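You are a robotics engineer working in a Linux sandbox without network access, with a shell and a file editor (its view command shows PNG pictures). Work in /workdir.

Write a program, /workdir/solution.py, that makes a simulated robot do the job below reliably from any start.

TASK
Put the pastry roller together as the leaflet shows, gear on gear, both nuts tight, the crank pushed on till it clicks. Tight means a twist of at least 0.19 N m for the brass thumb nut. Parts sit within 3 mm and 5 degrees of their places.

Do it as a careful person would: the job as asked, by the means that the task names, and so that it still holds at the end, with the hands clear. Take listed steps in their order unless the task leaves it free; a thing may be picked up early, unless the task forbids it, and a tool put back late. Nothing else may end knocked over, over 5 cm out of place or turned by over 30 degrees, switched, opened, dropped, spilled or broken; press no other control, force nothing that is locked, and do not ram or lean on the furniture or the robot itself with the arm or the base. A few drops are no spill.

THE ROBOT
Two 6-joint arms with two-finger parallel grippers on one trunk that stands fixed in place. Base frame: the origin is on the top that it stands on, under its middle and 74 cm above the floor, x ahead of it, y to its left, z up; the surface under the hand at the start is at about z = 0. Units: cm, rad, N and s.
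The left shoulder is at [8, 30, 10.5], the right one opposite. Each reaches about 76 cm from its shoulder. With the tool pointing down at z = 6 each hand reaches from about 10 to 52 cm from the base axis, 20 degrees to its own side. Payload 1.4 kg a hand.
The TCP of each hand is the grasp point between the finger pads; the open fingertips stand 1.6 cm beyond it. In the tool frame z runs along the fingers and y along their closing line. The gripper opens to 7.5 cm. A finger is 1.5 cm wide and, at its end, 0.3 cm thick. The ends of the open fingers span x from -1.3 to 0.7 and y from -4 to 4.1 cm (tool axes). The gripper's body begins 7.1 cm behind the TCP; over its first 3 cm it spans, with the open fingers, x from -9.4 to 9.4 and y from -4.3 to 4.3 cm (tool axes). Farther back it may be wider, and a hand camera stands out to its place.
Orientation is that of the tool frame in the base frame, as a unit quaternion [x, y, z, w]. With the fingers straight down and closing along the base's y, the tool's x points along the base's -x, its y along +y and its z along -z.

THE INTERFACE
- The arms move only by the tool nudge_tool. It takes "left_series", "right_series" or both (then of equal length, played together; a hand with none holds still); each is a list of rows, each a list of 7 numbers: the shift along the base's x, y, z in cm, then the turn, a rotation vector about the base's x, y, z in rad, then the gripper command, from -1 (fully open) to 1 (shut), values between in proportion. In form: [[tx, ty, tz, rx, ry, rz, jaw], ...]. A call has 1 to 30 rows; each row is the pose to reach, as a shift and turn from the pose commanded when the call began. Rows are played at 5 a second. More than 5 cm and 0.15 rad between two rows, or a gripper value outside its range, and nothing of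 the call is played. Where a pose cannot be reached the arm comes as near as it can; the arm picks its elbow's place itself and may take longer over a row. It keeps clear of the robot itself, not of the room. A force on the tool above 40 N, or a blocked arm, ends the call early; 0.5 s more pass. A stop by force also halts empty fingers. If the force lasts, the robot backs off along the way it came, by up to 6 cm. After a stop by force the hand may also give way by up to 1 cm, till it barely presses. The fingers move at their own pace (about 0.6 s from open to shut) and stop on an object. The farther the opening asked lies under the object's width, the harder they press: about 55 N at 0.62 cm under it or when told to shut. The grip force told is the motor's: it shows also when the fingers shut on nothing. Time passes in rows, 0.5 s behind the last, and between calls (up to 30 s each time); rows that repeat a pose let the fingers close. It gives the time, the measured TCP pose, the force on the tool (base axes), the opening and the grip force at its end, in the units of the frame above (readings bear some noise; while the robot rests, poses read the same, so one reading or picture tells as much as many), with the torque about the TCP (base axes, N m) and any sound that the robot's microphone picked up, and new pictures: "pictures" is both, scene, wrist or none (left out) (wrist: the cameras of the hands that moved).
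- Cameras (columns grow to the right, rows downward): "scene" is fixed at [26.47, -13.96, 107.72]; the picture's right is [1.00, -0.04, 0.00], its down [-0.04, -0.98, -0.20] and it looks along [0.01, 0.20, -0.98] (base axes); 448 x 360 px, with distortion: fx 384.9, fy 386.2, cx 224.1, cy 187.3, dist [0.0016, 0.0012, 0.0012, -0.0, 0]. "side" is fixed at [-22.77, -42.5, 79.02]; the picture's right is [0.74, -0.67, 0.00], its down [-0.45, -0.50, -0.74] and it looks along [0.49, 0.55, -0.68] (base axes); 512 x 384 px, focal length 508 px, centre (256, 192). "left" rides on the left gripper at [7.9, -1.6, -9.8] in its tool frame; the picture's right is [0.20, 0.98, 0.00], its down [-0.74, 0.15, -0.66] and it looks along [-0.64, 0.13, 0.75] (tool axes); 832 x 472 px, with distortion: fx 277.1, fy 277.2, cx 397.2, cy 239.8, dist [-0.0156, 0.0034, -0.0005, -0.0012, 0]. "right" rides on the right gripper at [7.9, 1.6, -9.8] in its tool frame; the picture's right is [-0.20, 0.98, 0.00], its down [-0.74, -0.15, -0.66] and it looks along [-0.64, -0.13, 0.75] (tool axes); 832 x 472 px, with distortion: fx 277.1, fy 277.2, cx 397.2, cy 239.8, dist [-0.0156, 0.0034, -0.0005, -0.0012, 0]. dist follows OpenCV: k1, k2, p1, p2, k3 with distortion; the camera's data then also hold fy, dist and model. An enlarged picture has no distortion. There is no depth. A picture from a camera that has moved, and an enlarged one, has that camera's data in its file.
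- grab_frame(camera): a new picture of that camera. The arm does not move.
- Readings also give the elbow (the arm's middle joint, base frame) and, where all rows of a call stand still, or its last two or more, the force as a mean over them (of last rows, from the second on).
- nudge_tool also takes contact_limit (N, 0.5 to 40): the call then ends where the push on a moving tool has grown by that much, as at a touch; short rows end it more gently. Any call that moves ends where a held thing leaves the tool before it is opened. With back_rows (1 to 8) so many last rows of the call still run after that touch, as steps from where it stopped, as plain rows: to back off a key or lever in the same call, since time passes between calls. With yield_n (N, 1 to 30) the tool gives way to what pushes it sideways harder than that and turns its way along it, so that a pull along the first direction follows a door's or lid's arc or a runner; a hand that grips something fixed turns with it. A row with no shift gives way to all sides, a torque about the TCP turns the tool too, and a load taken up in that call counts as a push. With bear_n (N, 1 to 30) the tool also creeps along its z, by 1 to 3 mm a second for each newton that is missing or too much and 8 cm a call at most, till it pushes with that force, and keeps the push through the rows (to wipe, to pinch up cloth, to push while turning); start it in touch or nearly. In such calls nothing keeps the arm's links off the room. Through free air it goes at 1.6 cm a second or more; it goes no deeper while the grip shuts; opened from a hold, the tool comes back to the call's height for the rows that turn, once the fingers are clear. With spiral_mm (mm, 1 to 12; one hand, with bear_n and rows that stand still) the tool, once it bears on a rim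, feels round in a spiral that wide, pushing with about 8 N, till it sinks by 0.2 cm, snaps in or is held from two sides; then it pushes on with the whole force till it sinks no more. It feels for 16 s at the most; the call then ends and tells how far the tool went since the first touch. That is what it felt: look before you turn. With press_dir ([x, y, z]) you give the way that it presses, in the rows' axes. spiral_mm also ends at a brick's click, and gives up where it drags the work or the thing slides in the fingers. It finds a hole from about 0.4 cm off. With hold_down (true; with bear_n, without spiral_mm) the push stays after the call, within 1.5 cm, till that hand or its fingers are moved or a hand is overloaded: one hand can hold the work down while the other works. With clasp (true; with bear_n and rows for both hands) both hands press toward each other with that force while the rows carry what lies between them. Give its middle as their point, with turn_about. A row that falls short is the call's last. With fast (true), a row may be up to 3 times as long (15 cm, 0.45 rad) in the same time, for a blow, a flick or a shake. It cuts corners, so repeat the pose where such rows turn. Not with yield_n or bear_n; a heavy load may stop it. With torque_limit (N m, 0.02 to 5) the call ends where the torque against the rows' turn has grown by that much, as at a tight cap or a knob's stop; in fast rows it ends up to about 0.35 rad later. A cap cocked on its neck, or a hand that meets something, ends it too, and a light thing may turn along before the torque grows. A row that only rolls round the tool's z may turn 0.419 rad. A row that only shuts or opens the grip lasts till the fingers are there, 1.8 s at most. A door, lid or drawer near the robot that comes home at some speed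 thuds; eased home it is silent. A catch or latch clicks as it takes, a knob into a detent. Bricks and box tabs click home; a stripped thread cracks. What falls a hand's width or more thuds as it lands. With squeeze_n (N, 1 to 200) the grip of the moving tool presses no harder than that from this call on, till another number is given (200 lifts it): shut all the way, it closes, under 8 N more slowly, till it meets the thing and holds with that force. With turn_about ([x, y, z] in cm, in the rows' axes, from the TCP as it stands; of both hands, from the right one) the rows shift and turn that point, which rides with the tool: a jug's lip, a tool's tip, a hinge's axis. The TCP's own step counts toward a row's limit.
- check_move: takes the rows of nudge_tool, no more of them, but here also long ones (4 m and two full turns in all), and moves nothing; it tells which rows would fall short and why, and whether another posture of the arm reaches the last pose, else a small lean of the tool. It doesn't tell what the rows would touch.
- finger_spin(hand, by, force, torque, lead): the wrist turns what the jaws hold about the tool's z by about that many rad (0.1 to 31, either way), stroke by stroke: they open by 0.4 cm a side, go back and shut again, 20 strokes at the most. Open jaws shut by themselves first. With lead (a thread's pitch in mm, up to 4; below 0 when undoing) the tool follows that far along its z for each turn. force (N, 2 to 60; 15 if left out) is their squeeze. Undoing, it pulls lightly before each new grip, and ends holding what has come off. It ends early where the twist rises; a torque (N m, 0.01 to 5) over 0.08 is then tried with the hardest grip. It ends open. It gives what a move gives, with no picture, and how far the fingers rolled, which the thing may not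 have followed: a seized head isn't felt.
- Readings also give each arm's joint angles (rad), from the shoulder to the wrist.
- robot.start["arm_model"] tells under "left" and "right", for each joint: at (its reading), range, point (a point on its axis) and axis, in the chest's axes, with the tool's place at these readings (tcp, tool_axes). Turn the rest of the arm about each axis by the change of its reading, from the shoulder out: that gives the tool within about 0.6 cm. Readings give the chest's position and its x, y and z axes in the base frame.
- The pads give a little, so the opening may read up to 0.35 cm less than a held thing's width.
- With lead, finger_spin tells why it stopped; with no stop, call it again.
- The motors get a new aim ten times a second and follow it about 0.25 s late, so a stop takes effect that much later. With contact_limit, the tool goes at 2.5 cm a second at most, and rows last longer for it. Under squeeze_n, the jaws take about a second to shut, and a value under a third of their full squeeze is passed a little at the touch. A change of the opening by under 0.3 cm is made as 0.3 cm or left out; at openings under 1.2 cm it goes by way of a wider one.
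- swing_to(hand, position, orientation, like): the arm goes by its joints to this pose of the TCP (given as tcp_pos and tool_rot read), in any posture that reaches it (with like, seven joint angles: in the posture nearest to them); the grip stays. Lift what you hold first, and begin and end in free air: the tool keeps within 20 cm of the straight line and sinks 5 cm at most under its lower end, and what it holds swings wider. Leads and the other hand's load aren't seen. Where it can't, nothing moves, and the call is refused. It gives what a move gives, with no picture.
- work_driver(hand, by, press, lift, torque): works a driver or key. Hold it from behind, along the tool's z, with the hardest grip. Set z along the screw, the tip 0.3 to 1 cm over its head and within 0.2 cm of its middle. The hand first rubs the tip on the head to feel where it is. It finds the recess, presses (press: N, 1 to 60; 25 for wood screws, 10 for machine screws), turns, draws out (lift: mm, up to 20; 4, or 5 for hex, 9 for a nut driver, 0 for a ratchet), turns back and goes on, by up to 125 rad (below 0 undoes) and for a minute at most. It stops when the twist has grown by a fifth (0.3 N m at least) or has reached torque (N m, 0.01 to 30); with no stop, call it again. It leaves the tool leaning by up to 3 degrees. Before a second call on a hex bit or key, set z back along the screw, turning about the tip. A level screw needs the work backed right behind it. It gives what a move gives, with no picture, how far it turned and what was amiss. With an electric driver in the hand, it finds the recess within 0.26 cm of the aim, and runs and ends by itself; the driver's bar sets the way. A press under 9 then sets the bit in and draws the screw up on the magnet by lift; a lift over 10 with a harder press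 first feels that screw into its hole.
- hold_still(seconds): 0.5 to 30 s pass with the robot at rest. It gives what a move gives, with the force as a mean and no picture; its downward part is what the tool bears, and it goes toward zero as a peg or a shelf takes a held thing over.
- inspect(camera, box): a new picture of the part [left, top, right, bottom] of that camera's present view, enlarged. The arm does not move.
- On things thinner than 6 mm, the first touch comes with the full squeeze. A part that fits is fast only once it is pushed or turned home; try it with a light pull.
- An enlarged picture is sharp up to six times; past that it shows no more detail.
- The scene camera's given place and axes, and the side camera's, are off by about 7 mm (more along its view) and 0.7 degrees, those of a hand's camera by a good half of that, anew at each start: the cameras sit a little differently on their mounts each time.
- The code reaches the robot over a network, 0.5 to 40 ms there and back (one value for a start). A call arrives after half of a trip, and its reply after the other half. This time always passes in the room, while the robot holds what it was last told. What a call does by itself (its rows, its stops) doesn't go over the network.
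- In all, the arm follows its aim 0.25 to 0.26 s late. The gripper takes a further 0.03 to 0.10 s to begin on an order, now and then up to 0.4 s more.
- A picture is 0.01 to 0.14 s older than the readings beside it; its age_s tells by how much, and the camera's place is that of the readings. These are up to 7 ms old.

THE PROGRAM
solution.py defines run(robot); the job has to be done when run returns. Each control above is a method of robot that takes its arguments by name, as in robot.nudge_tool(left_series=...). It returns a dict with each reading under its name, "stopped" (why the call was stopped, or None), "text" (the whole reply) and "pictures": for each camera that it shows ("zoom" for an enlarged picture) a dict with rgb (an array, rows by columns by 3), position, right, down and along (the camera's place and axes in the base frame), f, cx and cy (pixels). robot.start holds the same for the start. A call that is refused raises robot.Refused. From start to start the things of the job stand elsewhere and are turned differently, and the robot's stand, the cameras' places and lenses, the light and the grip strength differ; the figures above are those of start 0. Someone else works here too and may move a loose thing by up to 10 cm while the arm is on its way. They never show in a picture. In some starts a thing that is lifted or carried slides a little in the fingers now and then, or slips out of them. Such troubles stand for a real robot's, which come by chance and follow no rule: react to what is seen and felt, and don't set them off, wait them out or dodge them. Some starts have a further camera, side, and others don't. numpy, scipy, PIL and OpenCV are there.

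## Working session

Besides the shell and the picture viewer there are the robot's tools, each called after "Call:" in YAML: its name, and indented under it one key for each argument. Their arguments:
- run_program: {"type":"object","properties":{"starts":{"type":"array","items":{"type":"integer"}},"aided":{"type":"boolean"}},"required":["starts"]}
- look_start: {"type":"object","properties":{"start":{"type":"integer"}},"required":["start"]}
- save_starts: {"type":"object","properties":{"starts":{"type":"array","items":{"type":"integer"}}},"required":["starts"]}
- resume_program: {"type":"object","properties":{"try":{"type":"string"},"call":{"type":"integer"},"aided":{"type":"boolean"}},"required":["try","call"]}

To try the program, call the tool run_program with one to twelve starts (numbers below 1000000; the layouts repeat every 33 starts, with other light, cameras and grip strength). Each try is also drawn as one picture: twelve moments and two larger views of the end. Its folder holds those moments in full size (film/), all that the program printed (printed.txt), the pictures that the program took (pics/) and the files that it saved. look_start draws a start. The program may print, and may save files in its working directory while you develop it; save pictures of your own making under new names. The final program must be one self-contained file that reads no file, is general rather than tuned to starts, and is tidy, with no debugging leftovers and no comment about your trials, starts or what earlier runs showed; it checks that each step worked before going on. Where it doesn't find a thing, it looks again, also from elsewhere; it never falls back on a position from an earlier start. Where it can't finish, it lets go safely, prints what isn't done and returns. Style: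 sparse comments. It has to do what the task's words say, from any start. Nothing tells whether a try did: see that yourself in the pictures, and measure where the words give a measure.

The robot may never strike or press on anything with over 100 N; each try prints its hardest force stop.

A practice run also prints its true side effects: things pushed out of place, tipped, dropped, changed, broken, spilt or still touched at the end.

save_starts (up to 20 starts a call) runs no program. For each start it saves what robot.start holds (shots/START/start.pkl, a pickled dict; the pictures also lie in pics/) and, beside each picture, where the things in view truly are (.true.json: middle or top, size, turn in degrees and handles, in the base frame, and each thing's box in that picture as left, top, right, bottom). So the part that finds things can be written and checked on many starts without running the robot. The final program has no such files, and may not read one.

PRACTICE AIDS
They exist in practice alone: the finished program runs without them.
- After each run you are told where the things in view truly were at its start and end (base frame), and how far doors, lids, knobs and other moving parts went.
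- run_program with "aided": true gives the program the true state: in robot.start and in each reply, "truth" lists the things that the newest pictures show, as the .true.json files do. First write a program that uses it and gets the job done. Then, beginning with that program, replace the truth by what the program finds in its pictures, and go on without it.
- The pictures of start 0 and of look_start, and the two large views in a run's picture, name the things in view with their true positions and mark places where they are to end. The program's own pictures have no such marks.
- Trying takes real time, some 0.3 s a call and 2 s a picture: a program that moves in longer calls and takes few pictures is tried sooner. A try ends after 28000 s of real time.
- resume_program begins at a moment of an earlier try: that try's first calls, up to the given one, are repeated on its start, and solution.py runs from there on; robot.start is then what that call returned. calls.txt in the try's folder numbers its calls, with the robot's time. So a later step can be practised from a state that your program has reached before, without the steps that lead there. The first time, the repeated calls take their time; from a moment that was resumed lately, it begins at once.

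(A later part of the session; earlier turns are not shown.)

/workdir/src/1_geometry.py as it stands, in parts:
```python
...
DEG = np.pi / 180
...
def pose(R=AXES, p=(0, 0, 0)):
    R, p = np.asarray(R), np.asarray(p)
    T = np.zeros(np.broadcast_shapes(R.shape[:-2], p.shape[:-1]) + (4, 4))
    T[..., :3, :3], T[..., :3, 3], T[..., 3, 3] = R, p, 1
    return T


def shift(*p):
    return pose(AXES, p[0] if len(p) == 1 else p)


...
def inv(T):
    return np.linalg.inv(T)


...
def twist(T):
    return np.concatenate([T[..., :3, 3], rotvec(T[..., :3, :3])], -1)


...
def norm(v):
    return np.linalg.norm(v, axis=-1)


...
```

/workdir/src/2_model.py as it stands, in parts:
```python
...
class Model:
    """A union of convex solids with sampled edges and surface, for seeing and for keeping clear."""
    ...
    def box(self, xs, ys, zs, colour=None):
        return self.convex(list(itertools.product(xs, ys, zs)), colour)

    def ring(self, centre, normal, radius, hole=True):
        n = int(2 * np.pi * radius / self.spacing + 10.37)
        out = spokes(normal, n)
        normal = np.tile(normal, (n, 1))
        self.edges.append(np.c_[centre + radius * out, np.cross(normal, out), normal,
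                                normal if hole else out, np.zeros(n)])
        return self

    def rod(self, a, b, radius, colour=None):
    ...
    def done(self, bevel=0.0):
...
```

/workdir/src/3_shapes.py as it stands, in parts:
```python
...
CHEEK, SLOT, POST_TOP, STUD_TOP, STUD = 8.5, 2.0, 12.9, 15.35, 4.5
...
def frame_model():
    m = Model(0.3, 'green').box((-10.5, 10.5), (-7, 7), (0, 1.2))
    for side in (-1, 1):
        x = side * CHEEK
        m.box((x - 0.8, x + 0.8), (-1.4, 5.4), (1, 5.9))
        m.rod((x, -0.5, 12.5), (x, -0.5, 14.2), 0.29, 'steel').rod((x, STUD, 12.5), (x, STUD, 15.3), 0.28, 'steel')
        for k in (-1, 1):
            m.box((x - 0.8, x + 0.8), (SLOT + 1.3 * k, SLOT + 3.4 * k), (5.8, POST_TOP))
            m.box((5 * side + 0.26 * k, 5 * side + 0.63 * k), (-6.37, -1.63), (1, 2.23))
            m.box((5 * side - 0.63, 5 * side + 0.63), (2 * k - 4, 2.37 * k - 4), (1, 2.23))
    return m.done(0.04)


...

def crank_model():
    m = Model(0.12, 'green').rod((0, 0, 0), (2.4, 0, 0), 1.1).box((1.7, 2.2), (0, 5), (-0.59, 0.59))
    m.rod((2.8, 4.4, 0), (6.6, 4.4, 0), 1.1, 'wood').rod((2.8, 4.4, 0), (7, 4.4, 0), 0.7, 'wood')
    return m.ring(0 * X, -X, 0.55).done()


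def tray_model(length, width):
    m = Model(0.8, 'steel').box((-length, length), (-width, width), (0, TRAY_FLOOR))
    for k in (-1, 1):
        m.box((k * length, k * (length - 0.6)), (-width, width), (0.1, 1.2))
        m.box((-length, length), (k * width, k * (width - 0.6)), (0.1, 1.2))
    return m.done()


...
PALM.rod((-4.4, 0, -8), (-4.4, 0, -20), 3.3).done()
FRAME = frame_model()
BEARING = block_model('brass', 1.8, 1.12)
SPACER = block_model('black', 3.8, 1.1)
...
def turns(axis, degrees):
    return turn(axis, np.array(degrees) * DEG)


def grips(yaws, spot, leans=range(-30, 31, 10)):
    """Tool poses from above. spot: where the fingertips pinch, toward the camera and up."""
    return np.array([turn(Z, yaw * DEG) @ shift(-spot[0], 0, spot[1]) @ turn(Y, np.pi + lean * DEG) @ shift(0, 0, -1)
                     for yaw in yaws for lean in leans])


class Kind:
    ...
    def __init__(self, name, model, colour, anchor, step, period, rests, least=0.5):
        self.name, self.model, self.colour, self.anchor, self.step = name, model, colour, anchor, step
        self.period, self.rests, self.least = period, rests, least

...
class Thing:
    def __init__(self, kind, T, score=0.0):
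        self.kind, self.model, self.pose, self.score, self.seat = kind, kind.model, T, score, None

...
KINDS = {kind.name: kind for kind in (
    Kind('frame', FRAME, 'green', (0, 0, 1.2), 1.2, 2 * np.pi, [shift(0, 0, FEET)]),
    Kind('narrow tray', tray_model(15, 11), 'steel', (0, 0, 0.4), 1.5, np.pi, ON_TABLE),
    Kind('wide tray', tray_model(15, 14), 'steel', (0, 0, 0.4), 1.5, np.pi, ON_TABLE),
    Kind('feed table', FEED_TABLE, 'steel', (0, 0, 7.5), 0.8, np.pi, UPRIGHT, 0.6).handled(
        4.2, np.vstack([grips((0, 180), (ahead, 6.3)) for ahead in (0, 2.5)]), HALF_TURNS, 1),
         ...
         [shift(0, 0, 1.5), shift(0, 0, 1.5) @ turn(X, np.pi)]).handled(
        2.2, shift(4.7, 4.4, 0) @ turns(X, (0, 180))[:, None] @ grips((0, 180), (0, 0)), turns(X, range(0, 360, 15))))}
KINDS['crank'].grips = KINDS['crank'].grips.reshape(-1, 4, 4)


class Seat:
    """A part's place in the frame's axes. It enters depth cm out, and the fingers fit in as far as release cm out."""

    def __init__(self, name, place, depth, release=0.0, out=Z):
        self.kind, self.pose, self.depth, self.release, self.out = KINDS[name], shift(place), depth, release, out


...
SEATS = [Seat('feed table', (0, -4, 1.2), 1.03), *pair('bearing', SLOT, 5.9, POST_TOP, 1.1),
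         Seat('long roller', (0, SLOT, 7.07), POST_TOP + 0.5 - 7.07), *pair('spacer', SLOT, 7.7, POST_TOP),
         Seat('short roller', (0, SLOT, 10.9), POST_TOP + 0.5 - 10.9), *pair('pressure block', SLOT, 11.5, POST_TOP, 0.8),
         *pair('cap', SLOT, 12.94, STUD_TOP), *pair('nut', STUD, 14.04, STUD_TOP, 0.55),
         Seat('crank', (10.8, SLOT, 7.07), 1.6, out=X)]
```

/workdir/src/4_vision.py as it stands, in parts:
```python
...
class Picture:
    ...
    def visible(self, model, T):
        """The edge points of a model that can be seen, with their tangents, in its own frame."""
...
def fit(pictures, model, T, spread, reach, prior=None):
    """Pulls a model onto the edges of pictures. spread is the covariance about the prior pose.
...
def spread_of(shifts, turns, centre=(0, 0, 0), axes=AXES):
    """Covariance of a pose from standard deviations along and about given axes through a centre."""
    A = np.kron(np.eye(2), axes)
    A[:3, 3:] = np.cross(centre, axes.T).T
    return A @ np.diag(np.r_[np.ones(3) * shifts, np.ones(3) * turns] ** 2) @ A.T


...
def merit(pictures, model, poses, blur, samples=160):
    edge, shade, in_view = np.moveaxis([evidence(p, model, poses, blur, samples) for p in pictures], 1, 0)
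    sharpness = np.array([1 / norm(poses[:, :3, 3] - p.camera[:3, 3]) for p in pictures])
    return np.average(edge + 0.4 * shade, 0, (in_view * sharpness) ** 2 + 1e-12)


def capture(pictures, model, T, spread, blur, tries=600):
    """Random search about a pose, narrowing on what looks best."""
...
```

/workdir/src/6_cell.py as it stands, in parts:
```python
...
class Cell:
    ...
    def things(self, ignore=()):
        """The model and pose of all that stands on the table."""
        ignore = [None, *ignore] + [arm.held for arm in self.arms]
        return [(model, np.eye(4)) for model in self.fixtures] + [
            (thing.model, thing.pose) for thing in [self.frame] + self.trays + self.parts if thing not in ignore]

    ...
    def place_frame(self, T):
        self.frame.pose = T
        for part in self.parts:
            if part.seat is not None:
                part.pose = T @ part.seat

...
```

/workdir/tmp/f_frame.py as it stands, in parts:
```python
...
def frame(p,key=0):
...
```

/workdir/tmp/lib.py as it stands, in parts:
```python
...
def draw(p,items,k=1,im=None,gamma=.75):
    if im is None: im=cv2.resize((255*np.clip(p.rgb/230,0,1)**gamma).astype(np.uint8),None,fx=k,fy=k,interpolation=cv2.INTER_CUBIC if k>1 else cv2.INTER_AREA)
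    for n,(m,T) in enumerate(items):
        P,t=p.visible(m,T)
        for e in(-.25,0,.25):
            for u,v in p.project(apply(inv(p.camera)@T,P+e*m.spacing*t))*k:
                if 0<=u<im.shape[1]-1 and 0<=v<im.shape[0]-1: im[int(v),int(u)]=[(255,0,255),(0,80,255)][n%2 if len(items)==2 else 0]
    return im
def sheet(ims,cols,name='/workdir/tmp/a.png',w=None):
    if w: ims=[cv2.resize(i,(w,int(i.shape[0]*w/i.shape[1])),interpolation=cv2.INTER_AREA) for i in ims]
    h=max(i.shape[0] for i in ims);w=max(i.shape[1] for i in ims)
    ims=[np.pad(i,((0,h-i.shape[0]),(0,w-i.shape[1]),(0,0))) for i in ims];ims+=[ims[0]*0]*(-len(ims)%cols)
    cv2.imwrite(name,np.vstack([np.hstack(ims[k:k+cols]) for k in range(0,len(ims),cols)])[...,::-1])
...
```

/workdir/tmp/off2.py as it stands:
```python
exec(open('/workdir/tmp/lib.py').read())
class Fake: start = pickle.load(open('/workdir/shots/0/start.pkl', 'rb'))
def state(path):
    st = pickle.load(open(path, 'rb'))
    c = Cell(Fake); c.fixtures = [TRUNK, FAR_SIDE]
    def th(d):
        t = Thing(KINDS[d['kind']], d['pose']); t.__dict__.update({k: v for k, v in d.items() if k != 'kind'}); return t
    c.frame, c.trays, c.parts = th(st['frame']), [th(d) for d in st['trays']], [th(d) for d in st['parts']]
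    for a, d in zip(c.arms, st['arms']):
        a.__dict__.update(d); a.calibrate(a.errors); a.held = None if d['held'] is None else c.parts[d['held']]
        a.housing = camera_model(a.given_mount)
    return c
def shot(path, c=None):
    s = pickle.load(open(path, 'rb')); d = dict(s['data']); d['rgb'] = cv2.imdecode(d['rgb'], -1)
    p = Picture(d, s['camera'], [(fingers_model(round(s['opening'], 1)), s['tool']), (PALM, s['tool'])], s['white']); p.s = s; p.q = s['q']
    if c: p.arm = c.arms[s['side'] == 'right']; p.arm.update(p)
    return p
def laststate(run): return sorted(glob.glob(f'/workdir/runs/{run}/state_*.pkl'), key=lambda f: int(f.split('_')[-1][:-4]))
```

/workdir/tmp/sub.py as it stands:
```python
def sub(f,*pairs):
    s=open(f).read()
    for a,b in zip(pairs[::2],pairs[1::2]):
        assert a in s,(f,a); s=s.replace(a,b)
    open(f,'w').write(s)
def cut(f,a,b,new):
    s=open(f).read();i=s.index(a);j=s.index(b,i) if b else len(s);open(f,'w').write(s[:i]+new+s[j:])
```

View /workdir/tmp/a.png

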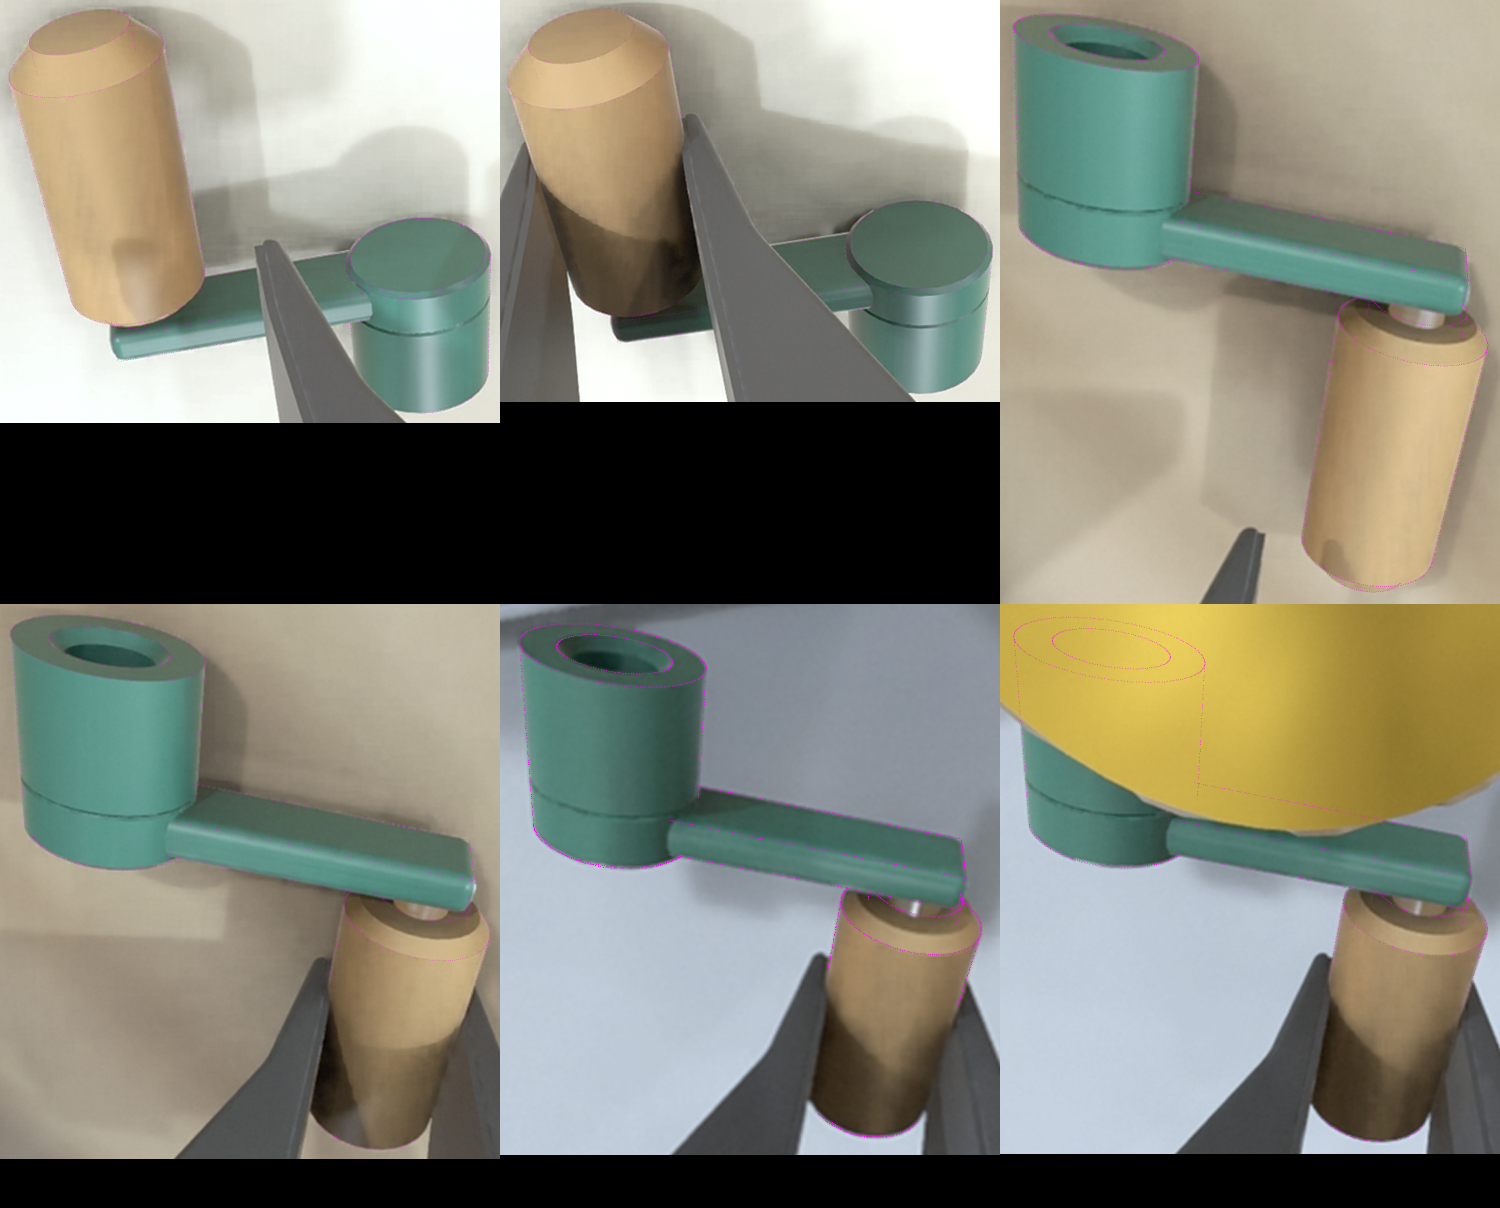

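```bash
cd /workdir && cp -r src tmp/src_bak1 && cat > tmp/e1.py <<'E'
exec(open('/workdir/tmp/sub.py').read())
f='src/3_shapes.py'
cut(f,'def crank_model','def tray_model','''def crank_model():
    m = Model(0.12, 'green').rod((0, 0, 0), (2.35, 0, 0), 1.1).box((1.77, 2.27), (0, 4.95), (-0.62, 0.62))
    m.rod((2.82, 4.41, 0), (6.63, 4.41, 0), 1.1, 'wood').rod((2.43, 4.41, 0), (7.04, 4.41, 0), 0.7, 'wood')
    return m.ring(0 * X, -X, 0.68).done()


''')
sub(f,"    return m.done(0.04)\n","    return m\n",
"FRAME = frame_model()\n","FRAME = frame_model().done(0.04)\nFRAME_AND_AXLE = frame_model().rod((9.9, SLOT, 7.07), (12.3, SLOT, 7.07), 0.49, 'steel').done(0.04)\n",
"""        2.2, shift(4.7, 4.4, 0) @ turns(X, (0, 180))[:, None] @ grips((0, 180), (0, 0)), turns(X, range(0, 360, 15))))}
KINDS['crank'].grips = KINDS['crank'].grips.reshape(-1, 4, 4)
""","""        2.2, np.vstack(shift(4.7, 4.4, 0) @ turns(X, (0, 180))[:, None] @ grips((0, 180), (0, 0))),
        turns(X, range(0, 360, 15))))}
""",
"""    def __init__(self, name, place, depth, release=0.0, out=Z):
        self.kind, self.pose, self.depth, self.release, self.out = KINDS[name], shift(place), depth, release, out
""","""    def __init__(self, name, place, depth, release=0.0, out=Z, landmark=FRAME):
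        self.kind, self.pose, self.depth, self.release = KINDS[name], shift(place), depth, release
        self.out, self.landmark = out, landmark
""",
"Seat('crank', (10.8, SLOT, 7.07), 1.6, out=X)]","Seat('crank', (10.7, SLOT, 7.07), 1.6, out=X, landmark=FRAME_AND_AXLE)]")
E
python tmp/e1.py; grep -n "look\|seated" runs/019_start0/printed.txt runs/022_start0/printed.txt runs/024_start0/printed.txt | head -40; for r in 015 016 017 018 019 020 021 022 023 024 025; do echo $r $(ls runs/${r}_start0/shots | tr '\n' ' ' | sed 's/.pkl//g') : $(ls runs/${r}_start0/state* | xargs -n1 basename | tr '\n' ' '); done
```

```text
runs/019_start0/printed.txt:24:[370 955s 342] seated 0.0 [-0.13 -0.01 -0.06 -0.28  0.    0.14] [-0.5, 1.6, -0.9]
runs/022_start0/printed.txt:27:[400 1026s 102] seated 0.0 [-0.1   0.1   0.13 -0.13  0.14 -0.1 ] [1.2, -2.0, 3.0]
runs/022_start0/printed.txt:46:[419 1067s 175] seated 0.0 [ 0.08 -0.09 -0.01 -0.27 -0.21  0.1 ] [4.0, -1.9, 4.1]
runs/022_start0/printed.txt:65:[438 1113s 237] seated 0.0 [-0.09 -0.03 -0.01 -0.11  0.06  0.06] [2.0, -1.8, 0.3]
runs/022_start0/printed.txt:82:[455 1148s 289] seated 0.8 [-0.03  0.01  0.75 -0.01  0.11 -0.03] [2.4, -2.6, 0.9]
runs/022_start0/printed.txt:107:[483 1210s 377] seated 0.6857142857142857 [ 0.02  0.01  0.44  0.01 -0.01  0.21] [3.2, -1.6, 1.8]
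runs/022_start0/printed.txt:127:[503 1252s 440] seated 0.0 [-0.08 -0.15 -0.03 -0.36  0.23  0.09] [2.4, -1.4, 1.9]
runs/022_start0/printed.txt:148:[523 1297s 500] seated 0.0 [-0.02 -0.   -0.05 -0.12  0.05 -0.04] [3.3, -0.6, 1.3]
015 0092 0141 : state_141.pkl
016 0093 0113 0117 0143 : state_143.pkl
017 0147 0169 0173 0221 0227 0247 0253 0257 0261 0266 0276 : state_247.pkl state_276.pkl state_278.pkl
018 0282 0287 0292 0298 0310 0314 0318 0323 0329 0338 : state_310.pkl state_338.pkl state_340.pkl
019 0343 0346 0357 0360 0365 0367 0373 0375 0380 0384 0388 0394 0398 0404 0408 0414 0418 0424 0428 0434 0438 0444 : state_373.pkl state_445.pkl
020 0375 :
021 :
022 0375 0378 0386 0390 0393 0395 0403 0405 0408 0412 0414 0422 0424 0429 0433 0435 0441 0443 0446 0450 0452 0458 0460 0463 0471 0475 0479 0481 0486 0488 0492 0496 0498 0506 0508 0513 0516 0518 0526 : state_403.pkl state_422.pkl state_441.pkl state_458.pkl state_486.pkl state_506.pkl state_526.pkl state_528.pkl
023 0531 0535 0539 0541 0550 0558 0567 0576 0585 0594 0603 0612 : state_551.pkl state_617.pkl
024 0531 0533 0535 0537 0540 0544 0546 0553 0561 0570 0579 0588 0597 : state_554.pkl state_602.pkl
025 0610 0626 0642 0658 0674 0690 0701 0702 : state_701.pkl state_759.pklls: cannot access 'runs/020_start0/state*': No such file or directory
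basename: missing operand
Try 'basename --help' for more information.
ls: cannot access 'runs/021_start0/shots': No such file or directory
ls: cannot access 'runs/021_start0/state*': No such file or directory
basename: missing operand
Try 'basename --help' for more information.
```

```bash
cd /workdir && cat > tmp/t8.py <<'E'
exec(open('/workdir/tmp/off2.py').read())
def gauge(cell, picture, part, seat):
    F = cell.frame.pose
    picture.blockers = cell.things([cell.frame])
    spread = spread_of((0.25, 0.25, 0.12), (0.25 * DEG, 0.25 * DEG, DEG), seat.pose[:3, 3])
    F2, _, f0 = fit([picture], FRAME, F, spread, 0.3)
    cell.place_frame(F2)
    picture.blockers = cell.things([part])
    poses = F2 @ seat.pose @ part.kind.twins
    T0 = poses[merit([picture], part.model, poses, 0.4).argmax()]
    spread = spread_of(0.1 + 0.3 * seat.out, 2 * DEG)
    T = capture([picture], part.model, T0, spread, 0.2, 200)
    a, _, fa = fit([picture], part.model, T, spread, 0.15, T0)
    b, _, fb = fit([picture], part.model, T0, spread, 0.15, T0)
    n = len(picture.visible(part.model, T0)[0])
    print(part.kind.name, 'frame %.2f' % f0, twist(inv(F @ seat.pose) @ F2 @ seat.pose)[:3].round(2), 'n', n, '%.2f' % fa, (twist(inv(T0) @ a) * [1, 1, 1, 57, 57, 57]).round(2), '%.2f' % fb, (twist(inv(T0) @ b) * [1, 1, 1, 57, 57, 57]).round(2))
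    return b
ims=[]
for run,st,n,k in (('017',276,276,0),('018',310,310,1),('018',338,338,2),('019',373,373,3),('022',403,403,4),('022',422,422,5),('022',441,441,6),('022',458,458,7),('022',486,486,8),('022',506,506,9),('022',526,526,10),('024',554,553,11),('025',701,701,11),('026',845,839,12),('026',927,926,13)):
    c=state(f'runs/{run}_start0/state_{st}.pkl'); p=shot(f'runs/{run}_start0/shots/%04d.pkl'%n,c); seat=SEATS[k]
    part=min([q for q in c.parts if q.kind is seat.kind],key=lambda q:norm((inv(c.frame.pose@seat.pose)@q.pose)[:3,3]))
    if part.seat is None: part.seat=seat.pose
    T=gauge(c,p,part,seat)
    ims.append(draw(p,[(part.model,T)],380/p.size[0]))
sheet(ims,4)
E
OMP_NUM_THREADS=1 python tmp/t8.py
```

```text
feed table frame 0.53 [-0.02 -0.01 -0.01] n 237 0.46 [-0.11 -0.01 -0.15  0.36  1.26 -0.45] 0.46 [-0.11 -0.01 -0.15  0.37  1.26 -0.45]
bearing frame 0.63 [-0.06 -0.04 -0.03] n 133 0.73 [-0.01 -0.05 -0.03  0.11 -0.17 -0.03] 0.73 [-0.01 -0.05 -0.03  0.1  -0.16 -0.03]
bearing frame 0.62 [ 0.01 -0.02 -0.02] n 166 0.59 [ 0.02 -0.03  0.01  0.53 -0.97 -0.55] 0.59 [ 0.02 -0.03  0.01  0.59 -1.01 -0.55]
long roller frame 0.55 [ 0.03 -0.01 -0.01] n 358 0.60 [-0.02  0.1  -0.13  0.   -0.97 -0.11] 0.60 [-0.02  0.1  -0.13  0.   -0.98 -0.11]
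spacer frame 0.57 [0.01 0.14 0.22] n 250 0.66 [ 0.03  0.04  0.03  0.96 -0.72 -0.01] 0.66 [ 0.03  0.04  0.03  0.94 -0.72 -0.01]
spacer frame 0.57 [0.04 0.11 0.15] n 267 0.64 [ 0.04 -0.05 -0.1   0.54 -0.07  0.36] 0.65 [ 0.04 -0.05 -0.1   0.53 -0.05  0.37]
short roller frame 0.58 [-0.02 -0.   -0.02] n 288 0.57 [ 0.05 -0.07 -0.1  -0.   -0.25  0.51] 0.57 [ 0.05 -0.07 -0.11  0.   -0.26  0.51]
pressure block frame 0.49 [-0.04  0.18  0.12] n 152 0.78 [-0.02 -0.    0.03  0.28 -0.42 -0.06] 0.77 [-0.02 -0.    0.03  0.27 -0.42 -0.06]
pressure block frame 0.45 [-0.02  0.07 -0.  ] n 161 0.77 [-0.02  0.02  0.05 -0.45 -0.1  -0.18] 0.77 [-0.02  0.02  0.05 -0.45 -0.1  -0.18]
cap frame 0.63 [0.   0.14 0.05] n 261 0.76 [-0.03  0.   -0.    0.98 -1.98 -0.16] 0.75 [-0.03  0.    0.    0.98 -1.99 -0.16]
cap frame 0.57 [0.01 0.12 0.06] n 262 0.64 [-0.02  0.15  0.13  1.33 -2.2   0.89] 0.64 [-0.02  0.15  0.13  1.33 -2.21  0.89]
nut frame 0.44 [ 0.03 -0.06  0.13] n 154 0.76 [ 0.23  0.28  1.11  0.72  1.18 -0.  ] 0.11 [ 0.   -0.02  0.23  0.11  4.48 -0.  ]
nut frame 0.41 [ 0.   -0.15 -0.06] n 183 0.72 [ 0.01  0.05  0.02 -0.09  0.08  0.  ] 0.72 [ 0.01  0.05  0.02 -0.09  0.08  0.  ]
nut frame 0.44 [ 0.12 -0.23  0.1 ] n 182 0.60 [-0.15  0.06 -0.33 -0.11 -0.   -0.  ] 0.09 [-0.04  0.1   0.07  2.26 -1.55 -0.  ]
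crank frame 0.30 [0.15 0.07 0.03] n 105 0.67 [-0.38  0.18  0.08  0.31  0.7   0.01] 0.60 [ 0.    0.09  0.07 -0.32  0.48  3.12]
```

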